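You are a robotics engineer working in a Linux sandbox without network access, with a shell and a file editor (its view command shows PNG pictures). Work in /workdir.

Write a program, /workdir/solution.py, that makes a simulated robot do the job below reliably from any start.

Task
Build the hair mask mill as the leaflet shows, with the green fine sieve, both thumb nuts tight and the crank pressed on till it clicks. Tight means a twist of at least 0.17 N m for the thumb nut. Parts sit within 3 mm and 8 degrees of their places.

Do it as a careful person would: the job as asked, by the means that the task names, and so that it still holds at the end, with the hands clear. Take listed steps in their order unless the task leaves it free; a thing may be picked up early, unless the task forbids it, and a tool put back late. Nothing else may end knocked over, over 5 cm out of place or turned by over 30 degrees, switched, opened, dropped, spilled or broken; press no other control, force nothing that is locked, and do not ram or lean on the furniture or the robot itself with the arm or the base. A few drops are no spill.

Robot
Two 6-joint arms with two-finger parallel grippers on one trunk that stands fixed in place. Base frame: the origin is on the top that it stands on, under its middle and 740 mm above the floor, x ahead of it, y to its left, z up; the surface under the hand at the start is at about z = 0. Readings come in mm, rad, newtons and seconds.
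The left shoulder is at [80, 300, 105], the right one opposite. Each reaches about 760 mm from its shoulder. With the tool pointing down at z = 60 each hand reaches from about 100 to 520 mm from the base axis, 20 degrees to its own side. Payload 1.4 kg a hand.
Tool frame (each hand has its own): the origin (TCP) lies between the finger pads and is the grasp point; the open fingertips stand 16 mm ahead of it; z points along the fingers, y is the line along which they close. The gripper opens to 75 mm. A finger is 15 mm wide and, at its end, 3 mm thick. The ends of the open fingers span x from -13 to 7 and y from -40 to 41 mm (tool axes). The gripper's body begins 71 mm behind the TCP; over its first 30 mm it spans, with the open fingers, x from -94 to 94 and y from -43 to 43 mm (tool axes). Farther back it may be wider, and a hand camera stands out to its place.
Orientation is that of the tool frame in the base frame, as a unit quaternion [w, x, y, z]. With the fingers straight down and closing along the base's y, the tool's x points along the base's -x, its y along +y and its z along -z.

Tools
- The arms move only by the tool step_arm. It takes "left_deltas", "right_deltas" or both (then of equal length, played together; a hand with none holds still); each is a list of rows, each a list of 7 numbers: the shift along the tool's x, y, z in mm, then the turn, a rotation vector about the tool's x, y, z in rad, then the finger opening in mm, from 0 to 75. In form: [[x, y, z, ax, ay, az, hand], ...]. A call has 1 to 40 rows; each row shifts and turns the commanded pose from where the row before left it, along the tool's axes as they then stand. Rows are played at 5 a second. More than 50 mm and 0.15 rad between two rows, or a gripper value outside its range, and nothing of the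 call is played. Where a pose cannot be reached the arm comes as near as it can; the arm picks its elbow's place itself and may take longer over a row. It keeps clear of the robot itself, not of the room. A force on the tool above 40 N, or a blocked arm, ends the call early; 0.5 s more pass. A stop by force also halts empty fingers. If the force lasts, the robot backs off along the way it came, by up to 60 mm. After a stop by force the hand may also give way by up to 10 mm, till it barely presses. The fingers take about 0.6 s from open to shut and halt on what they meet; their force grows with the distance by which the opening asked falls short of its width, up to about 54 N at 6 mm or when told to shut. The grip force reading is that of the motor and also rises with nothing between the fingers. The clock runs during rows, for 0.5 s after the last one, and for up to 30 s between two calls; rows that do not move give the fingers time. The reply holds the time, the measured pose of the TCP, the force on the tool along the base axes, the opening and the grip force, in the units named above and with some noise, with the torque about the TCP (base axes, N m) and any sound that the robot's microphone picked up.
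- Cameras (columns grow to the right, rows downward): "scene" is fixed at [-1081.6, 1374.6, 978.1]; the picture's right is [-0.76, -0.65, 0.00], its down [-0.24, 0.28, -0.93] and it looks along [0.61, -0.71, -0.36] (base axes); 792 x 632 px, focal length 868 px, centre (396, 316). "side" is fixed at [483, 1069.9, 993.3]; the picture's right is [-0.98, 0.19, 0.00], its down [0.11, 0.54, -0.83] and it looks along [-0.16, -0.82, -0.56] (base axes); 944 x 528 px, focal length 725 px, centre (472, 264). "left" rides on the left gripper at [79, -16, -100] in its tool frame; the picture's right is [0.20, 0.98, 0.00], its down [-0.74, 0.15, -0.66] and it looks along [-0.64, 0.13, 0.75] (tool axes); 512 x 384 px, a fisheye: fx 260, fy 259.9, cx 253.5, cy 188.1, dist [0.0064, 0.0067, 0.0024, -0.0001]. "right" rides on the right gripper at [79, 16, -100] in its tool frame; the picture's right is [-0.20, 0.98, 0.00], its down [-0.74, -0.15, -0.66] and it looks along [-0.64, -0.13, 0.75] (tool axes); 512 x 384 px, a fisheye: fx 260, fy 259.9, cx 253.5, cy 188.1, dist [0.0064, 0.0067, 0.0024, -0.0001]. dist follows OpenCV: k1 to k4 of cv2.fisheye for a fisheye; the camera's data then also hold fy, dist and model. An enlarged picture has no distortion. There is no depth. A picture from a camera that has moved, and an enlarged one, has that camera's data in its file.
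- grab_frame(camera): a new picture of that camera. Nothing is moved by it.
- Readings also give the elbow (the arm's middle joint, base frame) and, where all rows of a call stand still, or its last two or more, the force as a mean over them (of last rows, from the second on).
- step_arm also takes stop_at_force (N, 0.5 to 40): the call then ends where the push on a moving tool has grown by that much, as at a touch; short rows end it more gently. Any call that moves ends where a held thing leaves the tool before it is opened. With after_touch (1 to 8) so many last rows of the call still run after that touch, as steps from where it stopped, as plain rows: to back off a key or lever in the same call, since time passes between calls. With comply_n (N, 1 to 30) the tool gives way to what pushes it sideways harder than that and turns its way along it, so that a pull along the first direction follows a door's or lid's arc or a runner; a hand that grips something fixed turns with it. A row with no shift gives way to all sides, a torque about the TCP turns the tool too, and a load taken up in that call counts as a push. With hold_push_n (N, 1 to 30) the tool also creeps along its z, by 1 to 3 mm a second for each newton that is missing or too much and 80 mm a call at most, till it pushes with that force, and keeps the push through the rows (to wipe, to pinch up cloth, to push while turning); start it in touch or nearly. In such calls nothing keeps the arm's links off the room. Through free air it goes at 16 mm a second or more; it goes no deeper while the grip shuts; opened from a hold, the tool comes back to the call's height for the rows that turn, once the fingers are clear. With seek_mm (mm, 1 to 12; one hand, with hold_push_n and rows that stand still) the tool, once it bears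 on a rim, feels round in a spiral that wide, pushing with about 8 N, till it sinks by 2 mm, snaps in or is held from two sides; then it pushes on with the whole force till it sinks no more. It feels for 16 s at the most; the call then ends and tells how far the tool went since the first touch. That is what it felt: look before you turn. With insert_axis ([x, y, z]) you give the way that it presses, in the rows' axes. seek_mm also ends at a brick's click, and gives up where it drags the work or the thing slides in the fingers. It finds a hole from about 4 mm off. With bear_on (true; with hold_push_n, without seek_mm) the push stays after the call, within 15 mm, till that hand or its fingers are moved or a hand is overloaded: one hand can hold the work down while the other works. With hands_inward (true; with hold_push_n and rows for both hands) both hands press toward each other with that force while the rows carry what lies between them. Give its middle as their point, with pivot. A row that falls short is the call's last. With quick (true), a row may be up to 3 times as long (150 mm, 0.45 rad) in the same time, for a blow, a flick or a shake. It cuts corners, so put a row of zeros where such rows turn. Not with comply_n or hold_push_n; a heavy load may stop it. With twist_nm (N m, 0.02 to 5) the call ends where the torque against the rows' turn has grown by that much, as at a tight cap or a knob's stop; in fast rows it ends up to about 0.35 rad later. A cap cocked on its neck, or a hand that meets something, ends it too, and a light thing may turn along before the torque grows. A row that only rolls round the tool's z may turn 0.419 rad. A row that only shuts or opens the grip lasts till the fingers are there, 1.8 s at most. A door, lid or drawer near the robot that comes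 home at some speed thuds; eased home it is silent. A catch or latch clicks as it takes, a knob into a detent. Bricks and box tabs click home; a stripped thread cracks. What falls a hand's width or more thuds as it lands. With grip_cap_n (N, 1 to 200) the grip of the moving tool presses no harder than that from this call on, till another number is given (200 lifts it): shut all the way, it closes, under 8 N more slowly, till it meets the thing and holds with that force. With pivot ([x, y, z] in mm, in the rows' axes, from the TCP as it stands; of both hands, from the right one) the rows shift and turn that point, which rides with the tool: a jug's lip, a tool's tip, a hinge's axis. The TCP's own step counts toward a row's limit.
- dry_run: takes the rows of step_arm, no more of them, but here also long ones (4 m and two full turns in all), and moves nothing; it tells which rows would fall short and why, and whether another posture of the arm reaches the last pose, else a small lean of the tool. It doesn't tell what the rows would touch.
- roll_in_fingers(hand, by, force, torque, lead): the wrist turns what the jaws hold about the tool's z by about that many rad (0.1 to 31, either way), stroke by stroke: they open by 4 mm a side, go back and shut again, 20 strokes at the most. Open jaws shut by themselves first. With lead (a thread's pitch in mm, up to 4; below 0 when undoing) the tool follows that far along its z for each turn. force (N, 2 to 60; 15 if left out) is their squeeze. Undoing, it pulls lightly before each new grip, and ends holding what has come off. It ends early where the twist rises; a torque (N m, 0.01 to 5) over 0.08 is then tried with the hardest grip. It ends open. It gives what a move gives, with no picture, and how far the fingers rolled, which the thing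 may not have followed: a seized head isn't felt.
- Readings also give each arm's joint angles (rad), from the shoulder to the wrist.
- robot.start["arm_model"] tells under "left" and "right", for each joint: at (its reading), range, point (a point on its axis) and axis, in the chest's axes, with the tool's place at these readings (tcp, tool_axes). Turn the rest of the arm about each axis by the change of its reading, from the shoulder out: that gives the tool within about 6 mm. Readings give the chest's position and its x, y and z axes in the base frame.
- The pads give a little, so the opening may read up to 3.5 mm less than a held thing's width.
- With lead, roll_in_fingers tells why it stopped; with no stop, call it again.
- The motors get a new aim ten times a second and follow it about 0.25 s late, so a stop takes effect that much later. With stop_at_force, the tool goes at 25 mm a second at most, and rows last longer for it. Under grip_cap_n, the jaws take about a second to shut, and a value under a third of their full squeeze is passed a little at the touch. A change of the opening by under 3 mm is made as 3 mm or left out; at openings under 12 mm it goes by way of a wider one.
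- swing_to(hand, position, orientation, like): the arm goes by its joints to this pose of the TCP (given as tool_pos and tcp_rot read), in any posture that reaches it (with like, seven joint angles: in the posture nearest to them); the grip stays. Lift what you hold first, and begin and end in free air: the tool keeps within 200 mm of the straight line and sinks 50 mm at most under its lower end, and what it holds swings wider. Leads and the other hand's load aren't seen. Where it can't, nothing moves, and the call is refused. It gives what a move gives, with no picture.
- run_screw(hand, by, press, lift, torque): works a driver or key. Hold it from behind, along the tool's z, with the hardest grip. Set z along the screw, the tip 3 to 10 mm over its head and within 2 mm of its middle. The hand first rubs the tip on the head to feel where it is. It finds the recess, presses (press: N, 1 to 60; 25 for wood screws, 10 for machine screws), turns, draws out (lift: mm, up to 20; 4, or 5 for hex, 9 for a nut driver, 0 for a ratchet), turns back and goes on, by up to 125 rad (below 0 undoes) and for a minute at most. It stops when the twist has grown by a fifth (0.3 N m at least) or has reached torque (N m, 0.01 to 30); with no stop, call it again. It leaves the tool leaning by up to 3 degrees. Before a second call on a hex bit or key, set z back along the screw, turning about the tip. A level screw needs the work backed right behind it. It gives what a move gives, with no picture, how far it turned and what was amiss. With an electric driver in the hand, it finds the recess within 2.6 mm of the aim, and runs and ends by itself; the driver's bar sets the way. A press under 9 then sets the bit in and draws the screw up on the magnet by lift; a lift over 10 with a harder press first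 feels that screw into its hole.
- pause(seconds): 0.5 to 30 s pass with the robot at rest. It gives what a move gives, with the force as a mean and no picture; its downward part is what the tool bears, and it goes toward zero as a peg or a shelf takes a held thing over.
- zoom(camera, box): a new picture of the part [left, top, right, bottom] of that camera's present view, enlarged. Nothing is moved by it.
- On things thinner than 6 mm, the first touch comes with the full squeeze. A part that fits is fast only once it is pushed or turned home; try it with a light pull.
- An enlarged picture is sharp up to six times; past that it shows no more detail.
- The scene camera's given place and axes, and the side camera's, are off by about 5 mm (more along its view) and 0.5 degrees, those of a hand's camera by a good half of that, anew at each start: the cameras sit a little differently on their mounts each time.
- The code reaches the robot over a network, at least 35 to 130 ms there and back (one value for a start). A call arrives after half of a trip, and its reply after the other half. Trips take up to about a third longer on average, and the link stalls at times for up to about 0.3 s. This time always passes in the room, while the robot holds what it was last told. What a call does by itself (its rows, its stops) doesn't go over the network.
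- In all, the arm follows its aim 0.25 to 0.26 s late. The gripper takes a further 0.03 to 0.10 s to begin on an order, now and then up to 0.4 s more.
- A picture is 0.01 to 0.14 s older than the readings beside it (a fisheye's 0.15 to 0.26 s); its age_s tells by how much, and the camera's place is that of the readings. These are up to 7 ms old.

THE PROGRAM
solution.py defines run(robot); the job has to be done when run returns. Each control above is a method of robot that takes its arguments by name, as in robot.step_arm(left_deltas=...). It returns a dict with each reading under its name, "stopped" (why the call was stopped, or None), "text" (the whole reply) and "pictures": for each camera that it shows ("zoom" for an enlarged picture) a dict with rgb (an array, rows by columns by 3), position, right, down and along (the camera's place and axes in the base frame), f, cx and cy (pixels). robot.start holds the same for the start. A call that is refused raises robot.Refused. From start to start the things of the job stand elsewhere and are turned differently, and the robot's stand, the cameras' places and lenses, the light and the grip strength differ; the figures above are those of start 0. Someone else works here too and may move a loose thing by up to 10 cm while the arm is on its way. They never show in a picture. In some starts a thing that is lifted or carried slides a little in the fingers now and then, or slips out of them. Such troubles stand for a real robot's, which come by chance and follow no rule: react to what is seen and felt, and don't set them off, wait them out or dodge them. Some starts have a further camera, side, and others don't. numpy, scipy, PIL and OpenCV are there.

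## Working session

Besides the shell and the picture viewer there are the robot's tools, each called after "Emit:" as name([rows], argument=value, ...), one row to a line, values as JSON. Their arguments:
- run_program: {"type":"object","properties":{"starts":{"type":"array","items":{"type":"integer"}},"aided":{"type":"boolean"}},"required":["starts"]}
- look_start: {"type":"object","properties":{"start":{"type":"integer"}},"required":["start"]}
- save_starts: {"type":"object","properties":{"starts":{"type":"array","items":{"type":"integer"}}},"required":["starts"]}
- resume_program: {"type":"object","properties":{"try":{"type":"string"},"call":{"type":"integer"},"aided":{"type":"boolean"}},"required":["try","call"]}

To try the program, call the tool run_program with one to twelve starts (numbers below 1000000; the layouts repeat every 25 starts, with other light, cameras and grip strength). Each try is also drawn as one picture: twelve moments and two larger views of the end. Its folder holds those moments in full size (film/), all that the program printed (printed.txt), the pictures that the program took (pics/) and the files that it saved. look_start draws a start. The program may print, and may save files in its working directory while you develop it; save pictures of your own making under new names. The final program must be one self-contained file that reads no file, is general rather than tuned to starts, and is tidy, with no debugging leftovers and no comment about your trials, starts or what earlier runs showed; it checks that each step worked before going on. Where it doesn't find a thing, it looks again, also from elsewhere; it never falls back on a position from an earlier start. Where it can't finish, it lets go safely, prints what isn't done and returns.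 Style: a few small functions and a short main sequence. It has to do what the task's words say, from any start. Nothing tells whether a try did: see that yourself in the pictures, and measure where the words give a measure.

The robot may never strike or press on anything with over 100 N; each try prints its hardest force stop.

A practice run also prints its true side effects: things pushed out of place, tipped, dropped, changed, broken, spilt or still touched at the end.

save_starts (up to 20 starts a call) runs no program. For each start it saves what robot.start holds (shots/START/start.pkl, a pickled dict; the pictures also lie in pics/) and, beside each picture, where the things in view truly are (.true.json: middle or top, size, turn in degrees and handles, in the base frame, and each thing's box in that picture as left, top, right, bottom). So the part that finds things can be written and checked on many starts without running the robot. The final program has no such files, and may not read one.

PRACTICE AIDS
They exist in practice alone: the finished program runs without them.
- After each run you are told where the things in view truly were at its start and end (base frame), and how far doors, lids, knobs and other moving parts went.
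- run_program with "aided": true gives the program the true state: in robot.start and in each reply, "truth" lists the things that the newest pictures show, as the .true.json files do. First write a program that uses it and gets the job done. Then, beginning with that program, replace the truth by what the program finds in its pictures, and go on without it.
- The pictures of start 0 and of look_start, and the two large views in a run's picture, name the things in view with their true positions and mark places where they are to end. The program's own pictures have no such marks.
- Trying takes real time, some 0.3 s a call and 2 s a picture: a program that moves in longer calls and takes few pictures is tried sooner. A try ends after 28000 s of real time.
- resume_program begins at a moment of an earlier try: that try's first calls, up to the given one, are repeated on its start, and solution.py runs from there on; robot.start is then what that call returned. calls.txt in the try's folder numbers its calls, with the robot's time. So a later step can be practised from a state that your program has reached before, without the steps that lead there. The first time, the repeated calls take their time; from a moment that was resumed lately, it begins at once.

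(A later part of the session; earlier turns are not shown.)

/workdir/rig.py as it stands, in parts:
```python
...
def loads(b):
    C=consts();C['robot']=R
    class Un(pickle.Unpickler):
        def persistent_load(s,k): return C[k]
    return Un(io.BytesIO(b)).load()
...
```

```bash
cd /workdir; awk '$1>=947 && $1<=1092' runs/034_start202/log.txt | grep "follow" | sed 's/follow [a-z]* //' | cut -c1-170; echo; awk '$1>=313 && $1<=345' runs/034_start202/log.txt | cut -c1-170
```

```text
 949  [ 0.  -0.6  1.4  1.4  0.   0. ] err [ 2.7  2.  -5.1  4.1 -1.5  2.6] F [0.4, -2.3, 5.7] T [-0.02, 0.06, -0.1]
 951  [ 0.75  0.3   1.22  1.5   0.17 -1.28] err [-0.1  0.3 -0.1 -0.1 -0.2  0.4] F [-6.0, -6.5, -5.8] T [0.01, -0.1, -0.13]
 954  [ 0.75  0.34  1.28  1.47  0.17 -1.28] err [-0.1 -0.   0.1 -0.4  0.1  0. ] F [0.7, 0.9, 3.4] T [-0.12, 0.04, -0.07]
 959   [ 0.68  0.34  1.28  1.48 -0.17  1.45] err [ 0.1 -0.1  0.2 -0.1 -0.9 -0.4] F [3.9, 3.8, 2.9] T [0.04, 0.05, 0.12] RES 73
 962  [ 0.75  0.34  1.28  1.47  0.17 -1.28] err [-0.1 -0.1 -0.2  0.2 -0.2  0.3] F [-3.4, -3.3, -4.8] T [-0.03, -0.09, -0.12]
 968   [ 0.68  0.34  1.28  1.48 -0.17  1.45] err [-0.1 -0.3  0.4 -0.3 -0.6 -0.6] F [1.3, 2.1, 4.5] T [0.01, 0.02, 0.11] RES 134
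 971  [ 0.75  0.34  1.28  1.47  0.17 -1.28] err [-0.1 -0.2  0.6 -0.2  0.1  0.1] F [-4.5, -5.1, -3.9] T [0.05, -0.09, -0.13]
 976   [ 0.68  0.34  1.29  1.48 -0.17  1.45] err [-0.  -0.3  0.6 -0.5 -0.6 -0.8] F [1.8, 2.1, 3.2] T [-0.03, 0.03, 0.15] RES 199
 979  [ 0.75  0.34  1.28  1.47  0.17 -1.28] err [-0.1 -0.2  0.6 -0.1 -0.3 -0.2] F [-5.2, -6.2, -4.7] T [-0.01, -0.12, -0.08]
 985   [ 0.68  0.34  1.29  1.48 -0.17  1.45] err [-0.1 -0.2  0.7 -0.6 -0.6 -0.7] F [-1.3, -2.1, 2.6] T [0.04, -0.02, 0.12] RES 195
 988  [ 0.75  0.34  1.29  1.46  0.17 -1.28] err [ 0.1 -0.2  0.4 -0.2 -0.2  0.1] F [-3.8, -5.1, -3.2] T [-0.03, -0.07, -0.08]
 993   [ 0.68  0.34  1.29  1.47 -0.17  1.45] err [-0.2 -0.2  0.5 -0.5 -0.4 -0.9] F [3.1, 4.0, 7.3] T [0.05, -0.03, 0.08] RES 215
 996  [ 0.75  0.34  1.29  1.46  0.17 -1.28] err [-0.2 -0.2  0.3 -0.1 -0.  -0. ] F [-3.9, -5.8, -4.8] T [0.0, -0.1, -0.09]
1001   [ 0.68  0.34  1.29  1.47 -0.17  1.45] err [-0.  -0.3  0.5 -0.5 -0.4 -0.9] F [3.6, 3.9, 8.3] T [0.07, 0.04, 0.14] RES 213
1004  [ 0.75  0.34  1.29  1.46  0.17 -1.28] err [-0.1 -0.3  0.6 -0.2  0.3 -0.5] F [-4.7, -4.3, -3.6] T [-0.04, -0.09, -0.08]
1009   [ 0.68  0.34  1.3   1.47 -0.17  1.45] err [-0.1 -0.2  0.7 -0.8 -0.4 -0.9] F [3.4, 3.4, 7.2] T [0.08, -0.02, 0.12] RES 256
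1012  [ 0.75  0.34  1.29  1.46  0.17 -1.28] err [-0.2 -0.2  0.5 -0.1  0.1 -0.3] F [-4.7, -4.8, -5.0] T [-0.04, -0.14, -0.1]
1019   [ 0.68  0.34  1.3   1.47 -0.17  1.45] err [-0.3 -0.5  1.2 -1.  -0.5 -0.9] F [-0.4, -0.7, 4.1] T [0.08, 0.01, 0.13] RES 280
1022  [ 0.75  0.34  1.3   1.46  0.17 -1.28] err [-0.1 -0.3  0.7 -0.2 -0.  -0. ] F [-5.7, -6.2, -4.3] T [-0.02, -0.06, -0.11]
1028   [ 0.68  0.33  1.3   1.47 -0.17  1.45] err [-0.3 -0.3  1.2 -1.  -0.1 -0.9] F [1.1, 1.6, 6.7] T [0.04, -0.01, 0.12] RES 278
1031  [ 0.75  0.34  1.3   1.45  0.17 -1.28] err [-0.2 -0.3  0.5 -0.3 -0.  -0.4] F [-4.2, -4.9, -3.0] T [0.02, -0.11, -0.11]
1040   [ 0.68  0.34  1.3   1.46 -0.17  1.45] err [-0.4 -0.3  1.  -1.  -0.5 -1. ] F [4.0, 3.8, 8.7] T [0.07, -0.01, 0.12] RES 290
1043  [ 0.75  0.33  1.3   1.45  0.17 -1.28] err [-0.2 -0.3  0.8 -0.4  0.  -0.1] F [-4.7, -5.8, -4.5] T [0.03, -0.13, -0.1]
1051   [ 0.68  0.33  1.3   1.46 -0.17  1.45] err [-0.4 -0.7  1.  -1.  -0.5 -0.9] F [0.7, 0.2, 7.8] T [0.04, 0.01, 0.1] RES 267
1054  [ 0.75  0.33  1.3   1.45  0.17 -1.28] err [-0.1 -0.4  0.9 -0.6 -0.1 -0.1] F [-3.7, -5.9, -4.2] T [0.01, -0.08, -0.11]
1060   [ 0.68  0.33  1.31  1.46 -0.17  1.45] err [-0.4 -0.3  1.3 -1.2 -0.1 -1.4] F [1.3, 1.4, 8.0] T [0.16, 0.04, 0.14] RES 391
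1063  [ 0.75  0.33  1.31  1.45  0.17 -1.28] err [-0.1 -0.1  0.6 -0.5 -0.1  0.2] F [-3.6, -3.9, -3.1] T [-0.03, -0.11, -0.06]
1069   [ 0.68  0.33  1.31  1.46 -0.17  1.45] err [-0.5 -0.2  1.  -0.8 -0.  -0.8] F [1.2, 1.8, 6.4] T [0.01, -0.01, 0.1] RES 228
1072  [ 0.75  0.33  1.31  1.45  0.17 -1.28] err [-0.2  0.2  0.2  0.2  0.2 -0.6] F [-5.8, -5.7, -5.3] T [-0.01, -0.12, -0.11]
1080   [ 0.75  0.33  1.31  1.4   0.15 -1.04] err [-0.1 -0.4  0.9 -0.9  0.5 -1.3] F [-5.7, -7.2, 1.0] T [0.07, 0.17, 0.09] RES 116
1081   [ 0.74  0.33  1.31  1.37  0.13 -0.8 ] err [-0.4 -0.2  0.7 -0.8  0.4 -1.2] F [-6.9, -5.1, -0.1] T [-0.01, 0.18, 0.12] RES 125
1082   [ 0.74  0.33  1.31  1.34  0.1  -0.56] err [-0.3 -0.1  0.5 -0.7  0.3 -1. ] F [-7.0, -4.2, -0.4] T [0.0, 0.07, 0.17] RES 108
1083   [ 0.73  0.33  1.32  1.32  0.06 -0.32] err [-0.3 -0.   0.4 -0.7  0.2 -1. ] F [-7.0, -5.4, 0.2] T [0.07, 0.26, 0.15] RES 118
1084   [ 0.72  0.33  1.32  1.31  0.02 -0.09] err [-0.3 -0.   0.3 -0.7  0.1 -1.1] F [-3.0, -2.7, -2.2] T [0.06, 0.1, 0.15] RES 151
1085   [ 0.71  0.33  1.32  1.31 -0.02  0.14] err [-0.3 -0.   0.3 -0.6  0.1 -1.5] F [-1.8, -0.8, -1.6] T [0.2, -0.01, 0.2] RES 233
1086   [ 0.71  0.33  1.32  1.32 -0.06  0.38] err [-0.3 -0.   0.3 -0.6  0.1 -2.1] F [-3.3, -2.5, -2.5] T [0.25, -0.03, 0.36] RES 368
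1087   [ 0.7   0.33  1.32  1.33 -0.1   0.61] err [-0.3 -0.   0.3 -0.7  0.3 -3.1] F [-4.4, -3.1, -1.3] T [0.17, -0.06, 0.45] RES 551
1092  [ 0.69  0.35  1.19  1.43 -0.09  0.56] err [ 0.  -0.7  1.2 -0.9 -0.1  0. ] F [-6.9, -5.4, -5.8] T [0.07, -0.09, -0.03]

 313    obs stand True [0.49] 521 move [ 0.7 -0.7 -0. ] [-0.1  0.1 -0.1] 0.2s
 313    obs cup True [0.76] 64 move [-0.1  0.3 -0. ] [ 0.  -0.   0.2] 0.1s
 313    obs hopper True [0.57] 252 move [-0.1 -0.1  0. ] [0.  0.  0.1] 0.1s
 313    obs fine sieve False [0.24] 76 move [0. 0. 0.] [0. 0. 0.] 0.1s
 313    obs paddle False [0.31] 135 move [0. 0. 0.] [0. 0. 0.] 0.1s
 313    obs bridge bar True [0.81] 289 move [-0.1 -0.2  0.2] [ 0.  -0.  -0.2] 0.1s
 313    obs thumb nut True [0.55] 148 move [ 0.5 -0.4 -0.2] [ 0.1 -0.   0.1] 0.0s
 313   SEATED True
 313   rel thumb nut [-0.5  0.3  6.   0.1  0.  -0. ] true [331.0, 58.0, 143.0] y3.0 t0
 313 FASTEN thumb nut true [331.0, 58.0, 143.0] y3.0 t0
 313  stroke left 10.0 210.0 0.4s
 314  route 3 0.4s
 315  follow left [-0.74  0.27  1.25  1.51  0.15 -1.81] err [ 0.1  0.1  1.6 -2.8  0.3  0.2] F [-3.4, 3.9, -4.3] T [-0.31, -0.21, -0.09]
 317  obs stand False [0.32, 0.36] 23 move [0. 0. 0.] [0. 0. 0.] 0.9s
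 317  obs cup False [0.0] 1 move [0. 0. 0.] [0. 0. 0.] 0.0s
 317  obs hopper True [0.5] 163 move [ 1.  -0.2  2.4] [-0.2  0.3 -0.2] 0.1s
 317  obs fine sieve True [0.34] 52 move [0.3 0.1 0.2] [-0.   0.1  0. ] 0.1s
 317  obs paddle False [0.26] 95 move [0. 0. 0.] [0. 0. 0.] 0.0s
 317  obs bridge bar True [0.6] 203 move [ 0.2  0.1 -0.2] [-0.  -0.   0.3] 0.1s
 317  obs thumb nut True [0.54] 138 move [ 0.3  0.3 -0.2] [-0.  -0.1 -0.1] 0.0s
 317  rel thumb nut [-0.9  0.2  6.4  0.  -0.1  0. ] true [331.0, 58.0, 143.0] y3.0 t0
 318  follow left [-0.73  0.28  1.34  1.45  0.15 -1.81] err [-0.1 -1.5 -0.8 -2.   0.  -0.1] F [4.0, -4.5, 9.9] T [0.24, 0.13, -0.09]
 320  obs stand False [0.0, 0.0] 1 move [0. 0. 0.] [0. 0. 0.] 0.5s
 320  obs cup False [0.0] 1 move [0. 0. 0.] [0. 0. 0.] 0.0s
 320  obs hopper True [0.42] 112 move [-1.  -1.1 -1.6] [ 0.1 -0.2 -0.2] 0.1s
 320  obs fine sieve True [0.51] 54 move [0.2 0.2 0.2] [-0.  0. -0.] 0.1s
 320  obs paddle False [0.24] 98 move [0. 0. 0.] [0. 0. 0.] 0.0s
 320  obs bridge bar True [0.63] 198 move [ 0.1 -0.  -0.1] [-0.1  0.   0.1] 0.1s
 320  obs thumb nut True [0.63] 126 move [-0.  -0.3  0.2] [ 0.1 -0.  -0.1] 0.0s
 320  rel thumb nut [-0.9  0.2  6.3  0.1 -0.1  0. ] true [331.0, 58.0, 143.0] y3.0 t0
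 336  settle 12.30 -> 10.65 in 16
 338   grip 0 -> 0.0 31.1
 338  TROUBLE in stroke the fingers missed the thumb nut
 340  grip 33 -> 32.9 0.1
 341  follow left [-0.74  0.25  1.23  1.49  0.15 -1.8 ] err [ 0.   0.1  0.3 -1.7 -0.1 -0.1] F [-6.0, 6.1, -6.9] T [-0.2, -0.23, 0.01]
 341 >> Trying again: the fingers missed the thumb nut.
 341 FASTEN thumb nut true [331.0, 58.0, 143.0] y5.0 t0
 341  stroke left 10.0 210.0 0.4s
 342  route 3 0.2s
 343  follow left [-0.73  0.27  1.25  1.51  0.15 -1.81] err [ 0.  -0.   0.7 -2.8 -0.2  0.1] F [-0.6, 2.0, 0.5] T [-0.24, -0.32, 0.0]
 345  obs stand True [0.38, 0.42] 26 move [0.7 0.1 0.4] [-0.1  0.1 -0. ] 0.9s
 345  obs cup False [0.0] 1 move [0. 0. 0.] [0. 0. 0.] 0.0s
 345  obs hopper True [0.52] 166 move [ 1.5 -1.7  0.7] [-0.2  0.2 -0.4] 0.1s
 345  obs fine sieve False [0.33] 54 move [0. 0. 0.] [0. 0. 0.] 0.1s
 345  obs paddle False [0.22] 92 move [0. 0. 0.] [0. 0. 0.] 0.0s
 345  obs bridge bar True [0.66] 200 move [ 0.2  0.1 -0.1] [-0.1  0.   0.1] 0.1s
 345  obs thumb nut True [0.52] 144 move [ 0.1  0.5 -0.3] [-0.1 -0.1 -0. ] 0.0s
 345  rel thumb nut [-1.   0.1  6.6  0.  -0.2 -0. ] true [331.0, 58.0, 143.0] y5.0 t0
```

```bash
cd /workdir; awk '$1>=460 && $1<=947' runs/034_start202/log.txt | grep -v " obs \|route\|follow" | cut -c1-190 | head -120
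```

```text
 460 MOUNT thumb nut t=717 cpu=91 ([328.0, -2.0, 116.0], -91.0) ([331.0, -2.0, 70.0], -90.0)
 460  plan thumb nut left z[ 0.33 -0.09 -0.94] y[ 0.27  0.96 -0.  ] at [416. 189.  -0.] c0.2 -> left z[ 0.09 -0.33 -0.94] y[ 0.96  0.27 -0.  ] at [317. -57. 130.] c1.2 0.5s
 462  PICK thumb nut true [434.0, 183.0, 7.0] y-122.0 t0
 486   settle 3.09 -> 2.52 in 16
 488   grip 0 -> 21.6 34.6
 491  FIT_ON thumb nut true [432.0, 183.0, 21.0] y-122.0 t3
 496   THREAD thumb nut true [327.0, -58.0, 147.0] y180.0 t2
 515    settle 1.54 -> 3.98 in 16
 534    settle 3.18 -> 1.82 in 16
 552    settle 2.63 -> 1.49 in 16
 570    settle 1.87 -> 1.83 in 16
 588    settle 2.57 -> 3.26 in 16
 607    settle 3.00 -> 2.36 in 16
 607    rel thumb nut [-2.5  0.4 13.1 -2.2 -2.9 -0. ] true [328.0, -60.0, 150.0] y178.0 t1
 611    rel thumb nut [-2.2 -0.1  9.6 -1.9 -2.1 -0. ] true [328.0, -60.0, 147.0] y178.0 t1
 631    settle 3.40 -> 1.58 in 16
 649    settle 1.28 -> 0.80 in 16
 667    settle 0.89 -> 1.75 in 16
 685    settle 1.82 -> 0.94 in 16
 703    settle 1.17 -> 1.37 in 16
 722    settle 10.47 -> 2.17 in 16
 722    rel thumb nut [-1.2  1.5 12.  -2.8 -3.3  0. ] true [330.0, -59.0, 147.0] y176.0 t5
 726    rel thumb nut [-0.5  1.2  9.2 -4.4 -3.9  0. ] true [330.0, -59.0, 147.0] y176.0 t5
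 746    settle 7.14 -> 2.39 in 16
 764    settle 1.89 -> 2.05 in 16
 782    settle 1.19 -> 1.27 in 16
 800    settle 1.19 -> 1.70 in 16
 818    settle 1.27 -> 1.02 in 16
 836    settle 1.60 -> 2.46 in 16
 836    rel thumb nut [ 1.2  0.3 10.7 -5.8 -4.7 -0. ] true [331.0, -60.0, 148.0] y174.0 t6
 840    rel thumb nut [ 0.4  0.2  8.3 -5.5 -4.3  0. ] true [331.0, -62.0, 144.0] y174.0 t6
 860    settle 6.71 -> 2.85 in 16
 865    settle 5.27 -> 0.39 in 2
 883    settle 2.18 -> 1.98 in 16
 891    settle 1.76 -> 0.31 in 5
 906    settle 1.10 -> 0.32 in 13
 908    rel thumb nut [-2.3  1.3 14.8  0.2  0.2 -0. ] true [328.0, -63.0, 152.0] y179.0 t1
 912    rel thumb nut [-2.   0.9  9.7  0.7  0.5 -0. ] true [328.0, -63.0, 147.0] y179.0 t1
 920    settle 2.33 -> 0.46 in 5
 922    rel thumb nut [-0.5  2.  15.6  0.1 -0.8  0. ] true [330.0, -62.0, 153.0] y177.0 t1
 926    rel thumb nut [-1.2  3.   9.6  0.8 -0.1  0. ] true [329.0, -61.0, 147.0] y177.0 t0
 934    settle 2.16 -> 0.39 in 4
 937    settle 0.83 -> 0.36 in 1
 939    rel thumb nut [-0.4 -1.1 14.5 -1.  -0.3 -0. ] true [330.0, -65.0, 152.0] y179.0 t1
 942    rel thumb nut [ 0.1 -1.2  5.6 -0.1  0.3  0. ] true [331.0, -65.0, 143.0] y179.0 t0
 942  LOWER_HOME thumb nut true [331.0, -65.0, 143.0] y179.0 t0
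 942   rel thumb nut [ 0.1 -1.2  5.6 -0.1  0.3  0. ] true [331.0, -65.0, 143.0] y179.0 t0
 942   rel thumb nut [ 0.1 -1.2  5.6 -0.1  0.3  0. ] true [331.0, -65.0, 143.0] y179.0 t0
 942   rel thumb nut [ 0.1 -1.2  5.6 -0.1  0.3  0. ] true [331.0, -65.0, 143.0] y179.0 t0
 944   grip 40.4 -> 40.3 0.0
 947   SEATED True
 947   rel thumb nut [-0.3 -0.4  6.2  0.   0.  -0. ] true [331.0, -65.0, 143.0] y179.0 t0
 947 FASTEN thumb nut true [331.0, -65.0, 143.0] y179.0 t0
 947  stroke right 10.0 161.0 0.4s
```

```bash
cd /workdir; ./r - <<'E'
import json,numpy as np
np.set_printoptions(precision=2,suppress=True,linewidth=220)
L=[json.loads(l) for l in open('runs/034_start202/nudges.txt')]
L=[l for l in L if l[0]=='left']
print(len(L))
for i,l in enumerate(L[:130]):
    step,got,kick,lag,aim=map(np.array,l[1:])
    if i<50 or i>70: print(i,'step',step,'got',got,'lag3',lag[:,3],'kick3',kick[:,3],'aim3',aim[3],'lag2',lag[:,2],kick[:,2])
E
awk '$1>=215 && $1<=316' runs/034_start202/log.txt | grep "follow left\|settle\|!!" | cut -c1-150
```

```text
422
0 step [-0.   -0.   -0.    0.36 -0.55 -0.  ] got [ 0.09  0.    0.03  0.09 -0.15  0.1 ] lag3 [-0.93  0.53] kick3 [0.15 0.15] aim3 -0.301 lag2 [-1.51  0.44] [0.15 0.15]
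1 step [-0.   -0.   -0.    0.21 -0.62 -0.  ] got [ 0.05 -0.02  0.07  0.09 -0.55 -0.01] lag3 [-0.93  0.53] kick3 [0.15 0.31] aim3 0.073 lag2 [-1.51  0.44] [0.15 0.15]
2 step [-0.   -0.28 -0.35 -0.    0.88 -0.  ] got [-0.04  0.   -0.01  0.07  0.39  0.04] lag3 [-0.73  0.99] kick3 [0.15 0.39] aim3 -0.697 lag2 [-2.19 -0.19] [0.15 0.15]
3 step [-0.   -0.24 -0.42 -0.    0.55 -0.  ] got [-0.01 -0.01  0.01 -0.04  0.45 -0.01] lag3 [-0.73  0.99] kick3 [0.15 0.39] aim3 0.058 lag2 [-2.19 -0.19] [0.36 0.15]
4 step [-0.   -0.26 -0.38 -0.   -0.    0.24] got [ 0.06 -0.07 -0.01  0.    0.05  0.38] lag3 [-0.73  0.99] kick3 [0.15 0.39] aim3 0.177 lag2 [-2.19 -0.19] [0.6  0.15]
5 step [-0.   -0.18 -0.4  -0.   -0.   -0.42] got [ 0.08 -0.18 -0.03  0.04  0.06 -0.16] lag3 [-0.73  0.99] kick3 [0.15 0.39] aim3 0.131 lag2 [-2.19 -0.19] [0.82 0.15]
6 step [-0.   -0.   -0.39 -0.   -0.35 -0.  ] got [-0.03  0.02  0.03 -0.01 -0.35  0.13] lag3 [-0.73  0.99] kick3 [0.15 0.39] aim3 0.096 lag2 [-2.19 -0.19] [1.04 0.15]
7 step [-0.   -0.   -0.41 -0.   -0.   -0.12] got [-0.17  0.02 -0.25 -0.03  0.06 -0.27] lag3 [-0.73  0.99] kick3 [0.15 0.39] aim3 0.142 lag2 [-2.19 -0.19] [1.28 0.15]
8 step [-0.   -0.   -0.16 -0.    0.34 -0.  ] got [-0.01  0.01  0.03 -0.    0.34  0.14] lag3 [-0.73  0.99] kick3 [0.15 0.39] aim3 0.164 lag2 [-2.19 -0.19] [1.38 0.15]
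9 step [-0.   -0.52 -0.   -0.61 -0.   -0.21] got [-0.15 -1.02  0.06 -0.56  0.03 -0.28] lag3 [-0.69  1.  ] kick3 [0.15 0.39] aim3 -0.758 lag2 [-2.37 -0.64] [1.5  0.15]
10 step [-0.    0.49 -0.   -0.   -0.    0.67] got [-0.05  0.31  0.    0.03  0.05  0.48] lag3 [-0.69  1.  ] kick3 [0.18 0.39] aim3 0.099 lag2 [-2.37 -0.64] [1.5  0.15]
11 step [-0.    0.16 -0.   -0.17 -0.   -0.  ] got [-0.03  0.04 -0.03 -0.05  0.01 -0.07] lag3 [-0.69  1.  ] kick3 [0.18 0.39] aim3 0.127 lag2 [-2.37 -0.64] [1.5  0.15]
12 step [-0.    0.17 -0.   -0.   -0.    0.36] got [ 0.07  0.23  0.05 -0.05 -0.12  0.42] lag3 [-0.69  1.  ] kick3 [0.26 0.39] aim3 0.027 lag2 [-2.37 -0.64] [1.5  0.15]
13 step [-0.   -0.   -0.    0.13  0.54 -0.  ] got [-0.1  -0.02 -0.1   0.02  0.51 -0.01] lag3 [-0.65  0.84] kick3 [0.26 0.39] aim3 -0.516 lag2 [-2.66 -0.83] [1.5  0.15]
14 step [-0.   -0.63 -0.   -0.   -0.   -0.67] got [-0.04 -0.77  0.04 -0.02  0.08 -0.31] lag3 [-0.28  1.23] kick3 [0.26 0.45] aim3 0.108 lag2 [-3.2  -1.26] [1.5  0.15]
15 step [-0.   -0.   -0.   -0.    0.15 -0.88] got [-0.07  0.    0.01  0.01  0.42 -0.81] lag3 [-0.28  1.23] kick3 [0.26 0.45] aim3 0.493 lag2 [-3.2  -1.26] [1.5  0.15]
16 step [-0.   -0.   -0.   -0.   -0.   -0.59] got [ 0.03 -0.01 -0.02  0.02  0.03 -0.64] lag3 [-0.28  1.23] kick3 [0.26 0.45] aim3 0.467 lag2 [-3.2  -1.26] [1.5  0.15]
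17 step [-0.   -0.    2.61 -0.   -0.32 -0.25] got [-0.   -1.27  1.81 -1.3   0.01 -0.72] lag3 [0.17 1.83] kick3 [0.26 0.45] aim3 1.91 lag2 [-3.45 -1.36] [1.5  0.15]
18 step [-0.    1.82 -0.    2.09 -0.33 -0.  ] got [ 0.05  0.42 -0.49  0.54 -0.06  0.03] lag3 [0.17 1.83] kick3 [0.26 0.45] aim3 2.297 lag2 [-3.45 -1.36] [1.5  0.39]
19 step [-0.    1.76 -0.    2.02 -0.35 -0.  ] got [-0.01  0.72 -1.    0.9  -0.09 -0.03] lag3 [0.17 1.83] kick3 [0.26 0.69] aim3 2.558 lag2 [-3.45 -1.36] [1.5  0.39]
20 step [-0.   -0.    2.33 -0.   -0.25 -0.55] got [-0.12 -0.66  0.8  -0.78  0.11 -0.7 ] lag3 [0.17 1.83] kick3 [0.26 0.93] aim3 2.124 lag2 [-3.45 -1.36] [1.5  0.39]
21 step [-0.    1.79 -0.    2.08 -0.    0.8 ] got [-0.03  0.85 -1.04  1.01 -0.01  0.28] lag3 [0.17 1.83] kick3 [0.26 0.93] aim3 1.775 lag2 [-3.45 -1.36] [1.5  0.63]
22 step [-0.   -0.    2.29 -0.   -0.   -0.  ] got [ 0.01 -1.25  1.68 -1.44  0.03 -0.09] lag3 [0.17 1.83] kick3 [0.26 1.17] aim3 2.068 lag2 [-3.45 -1.36] [1.5  0.63]
23 step [-0.    1.69 -0.    1.91 -0.    0.62] got [-0.01  0.89 -1.23  0.95 -0.02  0.18] lag3 [0.17 1.83] kick3 [0.26 1.17] aim3 2.439 lag2 [-3.45 -1.36] [1.5  0.87]
24 step [-0.   -0.    2.31 -0.   -0.   -0.  ] got [ 0.06 -1.34  1.71 -1.49 -0.   -0.11] lag3 [0.17 1.83] kick3 [0.26 1.41] aim3 1.949 lag2 [-3.45 -1.36] [1.5  0.87]
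25 step [-0.    1.74 -0.    1.93 -0.    0.85] got [-0.06  0.91 -1.18  0.91  0.04  0.55] lag3 [0.17 1.83] kick3 [0.26 1.41] aim3 2.487 lag2 [-3.45 -1.36] [1.5  1.11]
26 step [-0.   -0.    2.31 -0.   -0.   -0.  ] got [ 0.04 -1.48  1.97 -1.7  -0.02 -0.09] lag3 [0.17 1.83] kick3 [0.26 1.65] aim3 2.021 lag2 [-3.45 -1.36] [1.5  1.11]
27 step [-0.    1.69 -0.    1.91 -0.    0.69] got [-0.05  1.1  -1.5   1.16 -0.02  0.43] lag3 [0.17 1.83] kick3 [0.26 1.65] aim3 2.699 lag2 [-3.45 -1.36] [1.5  1.31]
28 step [-0.   -0.    2.34 -0.   -0.   -0.  ] got [-0.05 -1.18  1.58 -1.42  0.04 -0.04] lag3 [0.17 1.83] kick3 [0.26 1.89] aim3 1.757 lag2 [-3.45 -1.36] [1.5  1.31]
29 step [-0.    1.7  -0.    2.14 -0.   -0.  ] got [ 0.04  1.36 -1.88  1.65 -0.07  0.  ] lag3 [0.17 1.83] kick3 [0.26 1.89] aim3 2.423 lag2 [-3.45 -1.36] [1.5  1.55]
30 step [-0.   -0.    2.41 -0.   -0.   -0.  ] got [ 0.08 -1.24  1.72 -1.51 -0.03 -0.03] lag3 [0.17 1.83] kick3 [0.26 2.13] aim3 1.496 lag2 [-3.45 -1.36] [1.5  1.55]
31 step [-0.    1.71 -0.    2.09 -0.    0.51] got [-0.04  1.2  -1.53  1.41  0.01  0.46] lag3 [0.17 1.83] kick3 [0.26 2.13] aim3 2.513 lag2 [-3.45 -1.36] [1.5  1.79]
32 step [-0.   -0.    2.27 -0.   -0.   -0.  ] got [ 0.14 -1.34  1.79 -1.61 -0.11  0.02] lag3 [0.17 1.83] kick3 [0.26 2.37] aim3 1.682 lag2 [-3.45 -1.36] [1.5  1.79]
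33 step [-0.    0.87 -0.   -0.   -0.    1.48] got [ 0.17  2.11  0.13  0.56 -0.06  1.66] lag3 [0.56 2.41] kick3 [0.26 2.37] aim3 0.75 lag2 [-3.62 -1.52] [1.5  2.03]
34 step [-0.   -1.31 -0.   -0.   -0.28 -2.97] got [-0.04 -0.79 -0.01  0.14 -1.07 -2.4 ] lag3 [0.56 2.41] kick3 [0.26 2.37] aim3 0.925 lag2 [-3.62 -1.52] [1.5  2.03]
35 step [-0.   -0.56 -0.   -0.    0.82 -1.73] got [-0.1  -0.47 -0.06  0.02  0.99 -1.57] lag3 [0.56 2.41] kick3 [0.26 2.37] aim3 1.348 lag2 [-3.62 -1.52] [1.5  2.03]
36 step [-0.   -0.   -0.   -0.    0.66 -0.  ] got [-0.11  0.08 -0.26 -0.01  0.83 -0.25] lag3 [0.46 2.16] kick3 [0.26 2.37] aim3 1.876 lag2 [-3.39 -1.42] [1.5  2.03]
37 step [-0.    0.19 -0.   -0.    0.31 -1.82] got [-0.14  1.48 -0.25  0.19  0.39 -1.67] lag3 [0.36 1.91] kick3 [0.26 2.37] aim3 1.638 lag2 [-3.26 -1.37] [1.5  2.03]
38 step [-0.   -1.14 -0.   -0.    0.13 -0.2 ] got [-0.01 -0.94  0.02 -0.05  0.14 -0.56] lag3 [0.36 1.91] kick3 [0.26 2.37] aim3 0.947 lag2 [-3.26 -1.37] [1.5  2.03]
39 step [-0.   -0.   -0.   -0.    0.37 -2.63] got [-0.17  0.03 -0.05  0.32  0.34 -2.75] lag3 [0.27 1.69] kick3 [0.26 2.37] aim3 1.474 lag2 [-3.29 -1.38] [1.5  2.03]
40 step [-0.   -0.   -0.   -0.   -0.   -1.86] got [ 0.06 -0.02  0.03 -0.02 -0.1  -2.02] lag3 [0.27 1.69] kick3 [0.26 2.37] aim3 0.666 lag2 [-3.29 -1.38] [1.5  2.03]
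41 step [-0.    0.19 -0.   -0.    0.55 -2.23] got [-0.14  1.25 -0.05  0.15  0.62 -2.05] lag3 [0.17 1.44] kick3 [0.26 2.37] aim3 1.06 lag2 [-3.22 -1.36] [1.5  2.03]
42 step [-0.   -1.03 -0.   -0.   -0.   -1.17] got [ 0.04 -0.87 -0.04  0.1  -0.04 -1.12] lag3 [0.17 1.44] kick3 [0.26 2.37] aim3 0.658 lag2 [-3.22 -1.36] [1.5  2.03]
43 step [-0.    0.34 -0.   -0.    0.4  -1.57] got [-0.04  1.31 -0.04  0.07  0.4  -1.59] lag3 [0.07 1.19] kick3 [0.26 2.37] aim3 0.785 lag2 [-3.06 -1.29] [1.5  2.03]
44 step [-0.   -0.96 -0.   -0.   -0.   -0.45] got [-0.01 -0.99 -0.05 -0.03 -0.03 -0.64] lag3 [0.07 1.19] kick3 [0.26 2.37] aim3 0.56 lag2 [-3.06 -1.29] [1.5  2.03]
45 step [-0.    0.16 -0.   -0.   -0.   -1.6 ] got [-0.1   0.94 -0.12  0.14  0.19 -1.74] lag3 [-0.05  0.88] kick3 [0.26 2.37] aim3 0.679 lag2 [-2.93 -1.24] [1.5  2.03]
46 step [-0.   -0.71 -0.   -0.   -0.   -0.29] got [-0.11 -0.78 -0.05 -0.01 -0.   -0.21] lag3 [-0.05  0.88] kick3 [0.26 2.37] aim3 0.277 lag2 [-2.93 -1.24] [1.5  2.03]
47 step [-0.    0.36 -0.   -0.    0.19  0.36] got [-0.03  0.78  0.02  0.12  0.34  0.68] lag3 [-0.13  0.7 ] kick3 [0.26 2.37] aim3 0.553 lag2 [-2.63 -1.12] [1.5  2.03]
48 step [-0.   -0.42 -0.   -0.   -0.15 -0.85] got [-0.02 -0.34 -0.01  0.01 -0.58 -0.66] lag3 [-0.13  0.7 ] kick3 [0.26 2.37] aim3 0.167 lag2 [-2.63 -1.12] [1.5  2.03]
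49 step [-0.   -0.   -0.   -0.    0.43 -0.28] got [ 0.02  0.07 -0.08 -0.    0.48 -0.53] lag3 [-0.13  0.7 ] kick3 [0.26 2.37] aim3 0.27 lag2 [-2.63 -1.12] [1.5  2.03]
71 step [-0.    0.12 -0.53 -0.   -0.   -0.  ] got [ 0.    0.08 -1.17 -0.15 -0.03  0.09] lag3 [-0.82  0.49] kick3 [1.11 1.58] aim3 0.116 lag2 [-3.05 -1.38] [2.03 1.79]
72 step [-0.   -0.    0.82 -0.   -0.   -0.  ] got [-0.02 -0.66  2.22 -0.74  0.01 -0.02] lag3 [-0.82  0.49] kick3 [1.11 1.58] aim3 -0.014 lag2 [-3.05 -1.38] [1.79 1.79]
73 step [-0.   -0.   -0.46 -0.   -0.    0.24] got [-0.03  0.09 -0.64  0.2   0.07  0.13] lag3 [-0.82  0.49] kick3 [1.11 1.58] aim3 0.575 lag2 [-3.05 -1.38] [1.79 1.55]
74 step [-0.  -0.  -0.  -0.  -0.   0.3] got [ 0.03 -0.09  0.55 -0.12 -0.08  0.4 ] lag3 [-0.82  0.49] kick3 [1.11 1.58] aim3 -0.365 lag2 [-3.05 -1.38] [1.69 1.55]
75 step [-0.   -0.   -0.44 -0.   -0.   -0.  ] got [-0.01  0.04 -0.71  0.03  0.04 -0.04] lag3 [-0.82  0.49] kick3 [1.11 1.58] aim3 -0.047 lag2 [-3.05 -1.38] [1.69 1.55]
76 step [-0.   -0.    0.22 -0.   -0.   -0.  ] got [ 0.04 -0.21  1.55 -0.35 -0.05  0.02] lag3 [-0.82  0.49] kick3 [1.11 1.58] aim3 -0.198 lag2 [-3.05 -1.38] [1.53 1.55]
77 step [-0.   -0.   -0.91 -0.   -0.   -0.15] got [-0.02 -0.   -1.58  0.04  0.02 -0.52] lag3 [-0.82  0.49] kick3 [1.11 1.58] aim3 0.177 lag2 [-3.05 -1.38] [1.53 1.31]
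78 step [-0.   -0.    0.61 -0.   -0.    0.38] got [-0.03 -0.25  2.03 -0.33 -0.    0.47] lag3 [-0.82  0.49] kick3 [1.11 1.58] aim3 -0.206 lag2 [-3.05 -1.38] [1.29 1.31]
79 step [-0.   -0.   -0.98 -0.   -0.    0.28] got [ 0.03 -0.03 -1.01  0.02 -0.01  0.37] lag3 [-0.82  0.49] kick3 [1.11 1.58] aim3 0.156 lag2 [-3.05 -1.38] [1.29 1.07]
80 step [-0.    0.13 -0.   -0.   -0.   -0.18] got [-0.01  0.01  0.17 -0.05  0.03 -0.5 ] lag3 [-0.82  0.49] kick3 [1.11 1.58] aim3 -0.188 lag2 [-3.05 -1.38] [1.27 1.07]
81 step [-0.   -0.   -0.14 -0.   -0.    0.22] got [-0.02  0.04 -0.52  0.09 -0.    0.15] lag3 [-0.82  0.49] kick3 [1.11 1.58] aim3 -0.121 lag2 [-3.05 -1.38] [1.27 1.07]
82 step [-0.   -0.    0.28 -0.   -0.    0.28] got [-0.04 -0.25  1.76 -0.37  0.03  0.03] lag3 [-0.82  0.49] kick3 [1.11 1.58] aim3 -0.263 lag2 [-3.05 -1.38] [1.05 1.07]
83 step [-0.    0.26 -0.67 -0.   -0.    1.79] got [-0.01  0.31 -0.29  0.05 -0.04  1.82] lag3 [-0.72  0.74] kick3 [1.11 1.58] aim3 1.799 lag2 [-3.3  -1.48] [1.05 0.83]
84 step [-0.   -0.   -0.39 -0.   -0.    0.67] got [ 0.02  0.01  0.19 -0.07 -0.01  0.94] lag3 [-0.72  0.74] kick3 [1.11 1.58] aim3 -0.041 lag2 [-3.3  -1.48] [1.27 0.83]
85 step [-0.   -0.   -0.5  -0.   -0.   -0.17] got [-0.01 -0.02  0.06 -0.13  0.01 -0.1 ] lag3 [-0.72  0.74] kick3 [1.11 1.58] aim3 0.071 lag2 [-3.3  -1.48] [1.51 0.83]
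86 step [-0.   -0.17 -0.38 -0.   -0.   -0.  ] got [-0.03 -0.62 -0.01 -0.26 -0.   -0.01] lag3 [-0.72  0.74] kick3 [1.11 1.58] aim3 0.133 lag2 [-3.3  -1.48] [1.75 0.83]
87 step [-0.    0.24 -0.   -0.   -0.    0.33] got [ 0.01 -0.03  0.84 -0.09 -0.01  0.3 ] lag3 [-0.72  0.74] kick3 [1.11 1.58] aim3 0.263 lag2 [-3.3  -1.48] [1.98 0.83]
88 step [-0.    0.2  -0.74 -0.   -0.   -0.  ] got [-0.01  0.09 -0.32 -0.01  0.03 -0.05] lag3 [-0.72  0.74] kick3 [1.11 1.58] aim3 0.099 lag2 [-3.3  -1.48] [1.98 0.83]
89 step [-0.   -0.   -0.39 -0.   -0.    0.22] got [-0.03  0.03  0.18  0.02  0.02  0.13] lag3 [-0.72  0.74] kick3 [1.11 1.58] aim3 0.021 lag2 [-3.3  -1.48] [2.22 0.83]
90 step [-0.   -0.   -0.57 -0.   -0.    0.31] got [ 0.03 -0.11 -0.52 -0.23 -0.04  0.45] lag3 [-0.72  0.74] kick3 [1.11 1.58] aim3 -0.014 lag2 [-3.3  -1.48] [2.46 0.83]
91 step [-0.   -0.    0.23 -0.   -0.   -0.15] got [-0.02 -0.71  2.31 -0.95  0.04 -0.14] lag3 [-0.72  0.74] kick3 [1.11 1.58] aim3 0.237 lag2 [-3.3  -1.48] [2.49 0.83]
92 step [-0.   -0.   -0.84 -0.   -0.   -0.  ] got [-0.01  0.08 -0.28 -0.14  0.07 -0.01] lag3 [-0.72  0.74] kick3 [1.11 1.58] aim3 0.956 lag2 [-3.3  -1.48] [2.49 0.59]
93 step [-0.   -0.17 -0.4  -0.   -0.   -0.  ] got [-0.01 -0.14  0.15 -0.18  0.01 -0.01] lag3 [-0.72  0.74] kick3 [1.11 1.58] aim3 0.141 lag2 [-3.3  -1.48] [2.73 0.59]
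94 step [-0.   -0.17 -0.32 -0.   -0.   -0.  ] got [-0.02 -0.13  0.11  0.01 -0.   -0.01] lag3 [-0.72  0.74] kick3 [1.11 1.58] aim3 0.189 lag2 [-3.3  -1.48] [2.97 0.59]
95 step [-0.   -0.   -0.44 -0.   -0.   -0.  ] got [-0.03 -0.12  0.43 -0.19 -0.08 -0.01] lag3 [-0.72  0.74] kick3 [1.11 1.58] aim3 0.0 lag2 [-3.3  -1.48] [3.21 0.59]
96 step [-0.   -0.   -0.58 -0.   -0.    0.59] got [-0.02  0.05 -0.12  0.06  0.03  0.45] lag3 [-0.72  0.74] kick3 [1.11 1.58] aim3 0.198 lag2 [-3.3  -1.48] [3.45 0.59]
97 step [-0.   -0.   -0.52 -0.   -0.    0.27] got [ 0.02 -0.04 -0.3  -0.11 -0.03  0.44] lag3 [-0.72  0.74] kick3 [1.11 1.58] aim3 -0.048 lag2 [-3.3  -1.48] [3.69 0.59]
98 step [-0.   -0.15 -0.   -0.   -0.   -0.  ] got [-0.02  0.03  0.32  0.09  0.05 -0.04] lag3 [-0.72  0.74] kick3 [1.11 1.58] aim3 0.115 lag2 [-3.3  -1.48] [3.82 0.59]
99 step [-0.   -0.   -0.73 -0.   -0.   -1.64] got [ 0.01 -0.02 -0.78 -0.02 -0.04 -1.66] lag3 [-0.72  0.74] kick3 [1.11 1.58] aim3 -0.079 lag2 [-3.3  -1.48] [3.82 0.59]
100 step [-0.   -0.   -0.   -0.    0.19 -0.59] got [-0.02 -0.01  0.27  0.03  0.27 -0.7 ] lag3 [-0.72  0.74] kick3 [1.11 1.58] aim3 0.023 lag2 [-3.3  -1.48] [3.79 0.59]
101 step [-0.   -0.   -0.24 -0.   -0.   -0.  ] got [-0.01 -0.   -0.41 -0.11  0.01  0.02] lag3 [-0.72  0.74] kick3 [1.11 1.58] aim3 -0.02 lag2 [-3.3  -1.48] [3.79 0.59]
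102 step [-0.   -0.    0.32 -0.   -0.    0.16] got [-0.02 -0.05  1.18 -0.08  0.02  0.14] lag3 [-0.72  0.74] kick3 [1.11 1.58] aim3 0.115 lag2 [-3.3  -1.48] [3.69 0.59]
103 step [-0.   -0.12 -0.7  -0.   -0.    0.37] got [-0.04 -0.08 -0.93  0.11  0.04  0.26] lag3 [-0.72  0.74] kick3 [1.11 1.58] aim3 0.084 lag2 [-3.3  -1.48] [3.69 0.35]
104 step [-0.   -0.   -0.   -0.    0.22 -0.36] got [-0.01 -0.03  0.13 -0.03  0.1  -0.26] lag3 [-0.72  0.74] kick3 [1.11 1.58] aim3 -0.103 lag2 [-3.3  -1.48] [3.55 0.35]
105 step [-0.   -0.   -0.   -0.   -0.    0.43] got [ 0.03 -0.06  0.31 -0.1  -0.05  0.49] lag3 [-0.72  0.74] kick3 [1.11 1.58] aim3 0.032 lag2 [-3.3  -1.48] [3.55 0.35]
106 step [-0.   -0.   -0.17 -0.   -0.   -0.  ] got [-0.01  0.01 -0.41  0.01  0.04  0.03] lag3 [-0.72  0.74] kick3 [1.11 1.58] aim3 0.104 lag2 [-3.3  -1.48] [3.55 0.35]
107 step [-0.   -0.    0.24 -0.   -0.   -0.  ] got [-0.02  0.02  0.83 -0.03 -0.04 -0.07] lag3 [-0.72  0.74] kick3 [1.11 1.58] aim3 0.001 lag2 [-3.3  -1.48] [3.4  0.35]
108 step [-0.   -0.   -0.52 -0.   -0.    0.41] got [ 0.03 -0.03 -0.13  0.02 -0.02  0.46] lag3 [-0.72  0.74] kick3 [1.11 1.58] aim3 0.036 lag2 [-3.3  -1.48] [3.4  0.11]
109 step [-0.   -0.   -0.41 -0.   -0.   -0.12] got [-0.1   0.08 -0.2  -0.07  0.09 -0.08] lag3 [-0.72  0.74] kick3 [1.11 1.58] aim3 -0.012 lag2 [-3.3  -1.48] [3.64 0.11]
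110 step [-0.   -0.14 -0.   -0.   -0.    0.57] got [-0.   -0.09  0.22 -0.07  0.01  0.44] lag3 [-0.72  0.74] kick3 [1.11 1.58] aim3 0.082 lag2 [-3.3  -1.48] [3.77 0.11]
111 step [-0.   -0.   -0.21 -0.   -0.   -0.  ] got [ 0.05  0.13 -0.23  0.24 -0.03  0.02] lag3 [-0.72  0.74] kick3 [1.11 1.58] aim3 0.082 lag2 [-3.3  -1.48] [3.77 0.11]
112 step [-0.   -0.   -0.29 -0.   -0.   -0.17] got [ 0.   -0.11 -1.4  -0.14 -0.08 -0.43] lag3 [-0.72  0.74] kick3 [1.11 1.58] aim3 -0.234 lag2 [-3.3  -1.48] [3.75 0.11]
113 step [-0.   -0.    1.31 -0.   -0.    0.46] got [-0.03 -0.02  2.01  0.03  0.01  0.53] lag3 [-0.72  0.74] kick3 [1.11 1.58] aim3 0.143 lag2 [-3.3  -1.48] [3.51 0.11]
114 step [-0.   -0.   -0.69 -0.   -0.    0.35] got [-0.01  0.04 -1.11  0.01  0.02  0.33] lag3 [-0.72  0.74] kick3 [1.11 1.58] aim3 -0.019 lag2 [-3.3  -1.48] [ 3.51 -0.13]
115 step [-0.   -0.    0.22 -0.   -0.   -1.53] got [-0.   -0.07  1.19 -0.07  0.04 -1.29] lag3 [-0.72  0.74] kick3 [1.11 1.58] aim3 -0.003 lag2 [-3.3  -1.48] [ 3.27 -0.13]
116 step [-0.   -0.   -0.84 -0.   -0.   -0.21] got [-0.01  0.12 -0.34  0.14  0.   -0.54] lag3 [-0.72  0.74] kick3 [1.11 1.58] aim3 0.081 lag2 [-3.3  -1.48] [ 3.27 -0.37]
117 step [-0.   -0.   -0.66 -0.   -0.    0.48] got [-0.03 -0.09 -0.07 -0.15  0.06  0.44] lag3 [-0.72  0.74] kick3 [1.11 1.58] aim3 -0.134 lag2 [-3.3  -1.48] [ 3.51 -0.37]
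118 step [-0.   -0.   -0.39 -0.   -0.    0.28] got [-0.01  0.04  0.28 -0.18 -0.    0.36] lag3 [-0.72  0.74] kick3 [1.11 1.58] aim3 0.152 lag2 [-3.3  -1.48] [ 3.75 -0.37]
119 step [-0.   -0.26 -0.4  -0.   -0.    0.23] got [-0.01 -0.32 -0.42 -0.27  0.01  0.1 ] lag3 [-0.72  0.74] kick3 [1.11 1.58] aim3 0.19 lag2 [-3.3  -1.48] [ 3.99 -0.37]
120 step [-0.   -0.14  0.37 -0.   -0.    0.3 ] got [ 0.    0.03  0.66  0.07 -0.02  0.41] lag3 [-0.72  0.74] kick3 [1.11 1.58] aim3 0.276 lag2 [-3.3  -1.48] [ 3.98 -0.37]
121 step [-0.   -0.13 -0.34 -0.   -0.    0.13] got [-0.   -0.39 -0.02 -0.16  0.01  0.08] lag3 [-0.72  0.74] kick3 [1.11 1.58] aim3 -0.059 lag2 [-3.3  -1.48] [ 3.98 -0.54]
122 step [-0.   -0.   -0.   -0.   -0.    0.31] got [-0.01 -0.06  0.32 -0.02  0.    0.41] lag3 [-0.72  0.74] kick3 [1.11 1.58] aim3 0.162 lag2 [-3.3  -1.48] [ 4.17 -0.54]
123 step [-0.    0.17 -0.38 -0.   -0.   -0.  ] got [-0.06  0.82 -0.47  0.03 -0.   -0.02] lag3 [-0.72  0.74] kick3 [1.11 1.58] aim3 0.025 lag2 [-3.3  -1.48] [ 4.17 -0.54]
124 step [-0.   -0.58 -0.   -0.    0.24 -0.4 ] got [ 0.01 -0.23 -0.01 -0.02  0.01 -0.35] lag3 [-0.72  0.74] kick3 [1.11 1.58] aim3 -0.025 lag2 [-3.3  -1.48] [ 4.12 -0.54]
125 step [-0.   -0.35 -0.   -0.    0.3  -0.38] got [ 0.03 -0.03  0.05  0.03  0.25 -0.43] lag3 [-0.72  0.74] kick3 [1.11 1.58] aim3 0.026 lag2 [-3.3  -1.48] [ 4.12 -0.54]
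126 step [-0.   -0.32 -0.   -0.   -0.   -0.  ] got [ 0.01  0.01  0.16 -0.05 -0.01  0.01] lag3 [-0.72  0.74] kick3 [1.11 1.58] aim3 -0.02 lag2 [-3.3  -1.48] [ 4.12 -0.54]
127 step [-0.   -0.35 -0.14 -0.   -0.   -0.  ] got [-0.07 -0.63 -0.38 -0.1   0.08 -0.02] lag3 [-0.72  0.74] kick3 [1.11 1.58] aim3 0.06 lag2 [-3.3  -1.48] [ 4.12 -0.54]
128 step [-0.    0.18  0.39 -0.   -0.    0.31] got [-0.03  0.87  0.34 -0.1  -0.11  0.34] lag3 [-0.72  0.74] kick3 [1.11 1.58] aim3 0.108 lag2 [-3.3  -1.48] [ 3.98 -0.54]
129 step [-0.   -0.68 -0.   -0.    0.41 -0.98] got [-0.02 -0.93  0.3   0.09  0.26 -0.95] lag3 [-0.72  0.74] kick3 [1.11 1.58] aim3 0.108 lag2 [-3.3  -1.48] [ 3.98 -0.51]
 225   follow left [-0.57  0.37  1.8   0.35 -0.53  0.72] err [ 0.4 -0.2  1.9 -0.8  0.7  0.2] F [1.1, 0.5, 4.0] T [0.12, 0.09, 0.1]
 228   follow left [-0.57  0.38  1.84  0.29 -0.53  0.72] err [ 0.3  0.   1.   0.6 -0.   0. ] F [1.1, 1.1, 5.8] T [0.15, 0.04, 0.11]
 231   follow left [-0.57  0.39  1.86  0.27 -0.53  0.72] err [ 0.2 -0.1  0.3 -0.9  0.2  0. ] F [-0.8, 3.4, 3.4] T [0.07, 0.02, -0.03]
 233   settle 2.41 -> 0.74 in 2
 236   follow left [-0.56  0.36  1.82  0.32 -0.54  0.72] err [ 0.   1.3  1.6 -1.4 -0.   0. ] F [0.3, 0.1, -4.6] T [-0.05, -0.05, 0.02]
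 240   follow left [-0.73  0.08  1.57  0.85 -0.53  0.69] err [-0.2 -0.2  1.5 -0.4  0.5 -0.3] F [-3.3, 5.1, -4.3] T [-0.06, -0.08, -0.13]
 243   follow left [-0.72  0.08  1.61  0.82 -0.53  0.7 ] err [ 0.  -0.1  1.1  0.   0.3  0. ] F [-0.4, -0.1, 2.8] T [0.13, 0.03, 0.1]
 246    follow left [-0.72  0.07  1.63  0.79 -0.53  0.7 ] err [-0.2  0.2  0.4 -0.1 -0.6 -0.1] F [5.4, -4.1, 5.4] T [0.15, 0.08, 0.07]
 253    settle 3.26 -> 0.78 in 7
 256    follow left [-0.73  0.1   1.63  0.79 -0.52  0.7 ] err [ 0.  -0.2  0.4 -0.3 -0.1 -0. ] F [-0.2, 1.1, 2.2] T [-0.05, 0.01, 0.0]
 259   follow left [-0.72  0.08  1.66  0.77 -0.53  0.7 ] err [ 0.   0.8  0.7 -0.2  0.4  0. ] F [5.9, -5.3, 3.8] T [0.11, -0.02, 0.07]
 262    follow left [-0.72  0.06  1.68  0.74 -0.53  0.7 ] err [-0.   0.3  0.4  0.1  0.1 -0. ] F [5.5, -5.1, 4.0] T [0.13, -0.01, 0.1]
 266    settle 2.46 -> 0.53 in 4
 269    follow left [-0.72  0.09  1.69  0.74 -0.53  0.71] err [ 0.1 -0.2  0.3 -0.1 -0.1 -0.1] F [-2.8, 1.4, 0.4] T [0.01, -0.04, 0.07]
 272   follow left [-0.72  0.07  1.77  0.66 -0.53  0.7 ] err [-0.  -0.4  0.2 -0.3  0.1 -0. ] F [5.8, -3.2, 3.7] T [0.04, 0.04, -0.07]
 275   follow left [-0.72  0.07  1.69  0.73 -0.53  0.7 ] err [-0.1  0.1  0.9 -0.1  0.  -0. ] F [-1.6, 1.3, -4.4] T [-0.08, -0.08, -0.01]
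 281   follow left [-1.2  -0.09  2.2   0.74 -0.03  0.02] err [-0.3 -0.2  0.4  1.4 -0.5 -0.4] F [1.5, 1.0, 3.0] T [0.05, 0.08, -0.08]
 284   follow left [-1.2  -0.07  2.25  0.66 -0.03  0.02] err [ 0.1  0.1 -0.4  0.  -0.2  0. ] F [-0.8, -0.2, 3.1] T [0.06, 0.12, 0.06]
 287   follow left [-1.19 -0.06  2.27  0.63 -0.03  0.02] err [-0.2 -0.1  0.1 -0.3 -0.3 -0.1] F [0.3, 0.5, 3.6] T [0.06, 0.13, -0.02]
 288   settle 1.79 -> 1.24 in 1
 291   follow left [-1.2  -0.09  2.21  0.71 -0.02  0.02] err [ 0.1 -0.4  0.4 -0.1  0.   0.1] F [0.6, 1.2, -4.2] T [-0.09, -0.09, -0.03]
 295   follow left [-0.74  0.3   1.23  1.36  0.1  -0.74] err [ 0.  -0.5  1.1 -0.8  0.6  0.2] F [-5.6, 4.5, -5.2] T [-0.07, 0.01, -0.12]
 298   follow left [-0.74  0.29  1.29  1.32  0.1  -0.74] err [-0.2  0.2  0.8 -0.6 -0.1  0.1] F [3.4, -3.7, 0.8] T [0.12, -0.05, -0.05]
 303    settle 1.30 -> 0.43 in 3
 306    follow left [-0.75  0.31  1.3   1.3   0.11 -0.77] err [ 0.  -0.2  0.5 -0.1 -0.1  0.1] F [-3.9, 5.2, -2.3] T [-0.21, -0.07, 0.0]
 311   follow left [-0.75  0.34  1.17  1.42  0.11 -0.77] err [-0.  -0.6  1.2 -0.7  0.   0.1] F [-7.2, 6.4, -6.0] T [-0.07, -0.03, 0.0]
 315  follow left [-0.74  0.27  1.25  1.51  0.15 -1.81] err [ 0.1  0.1  1.6 -2.8  0.3  0.2] F [-3.4, 3.9, -4.3] T [-0.31, -0.21, -0.09]
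```

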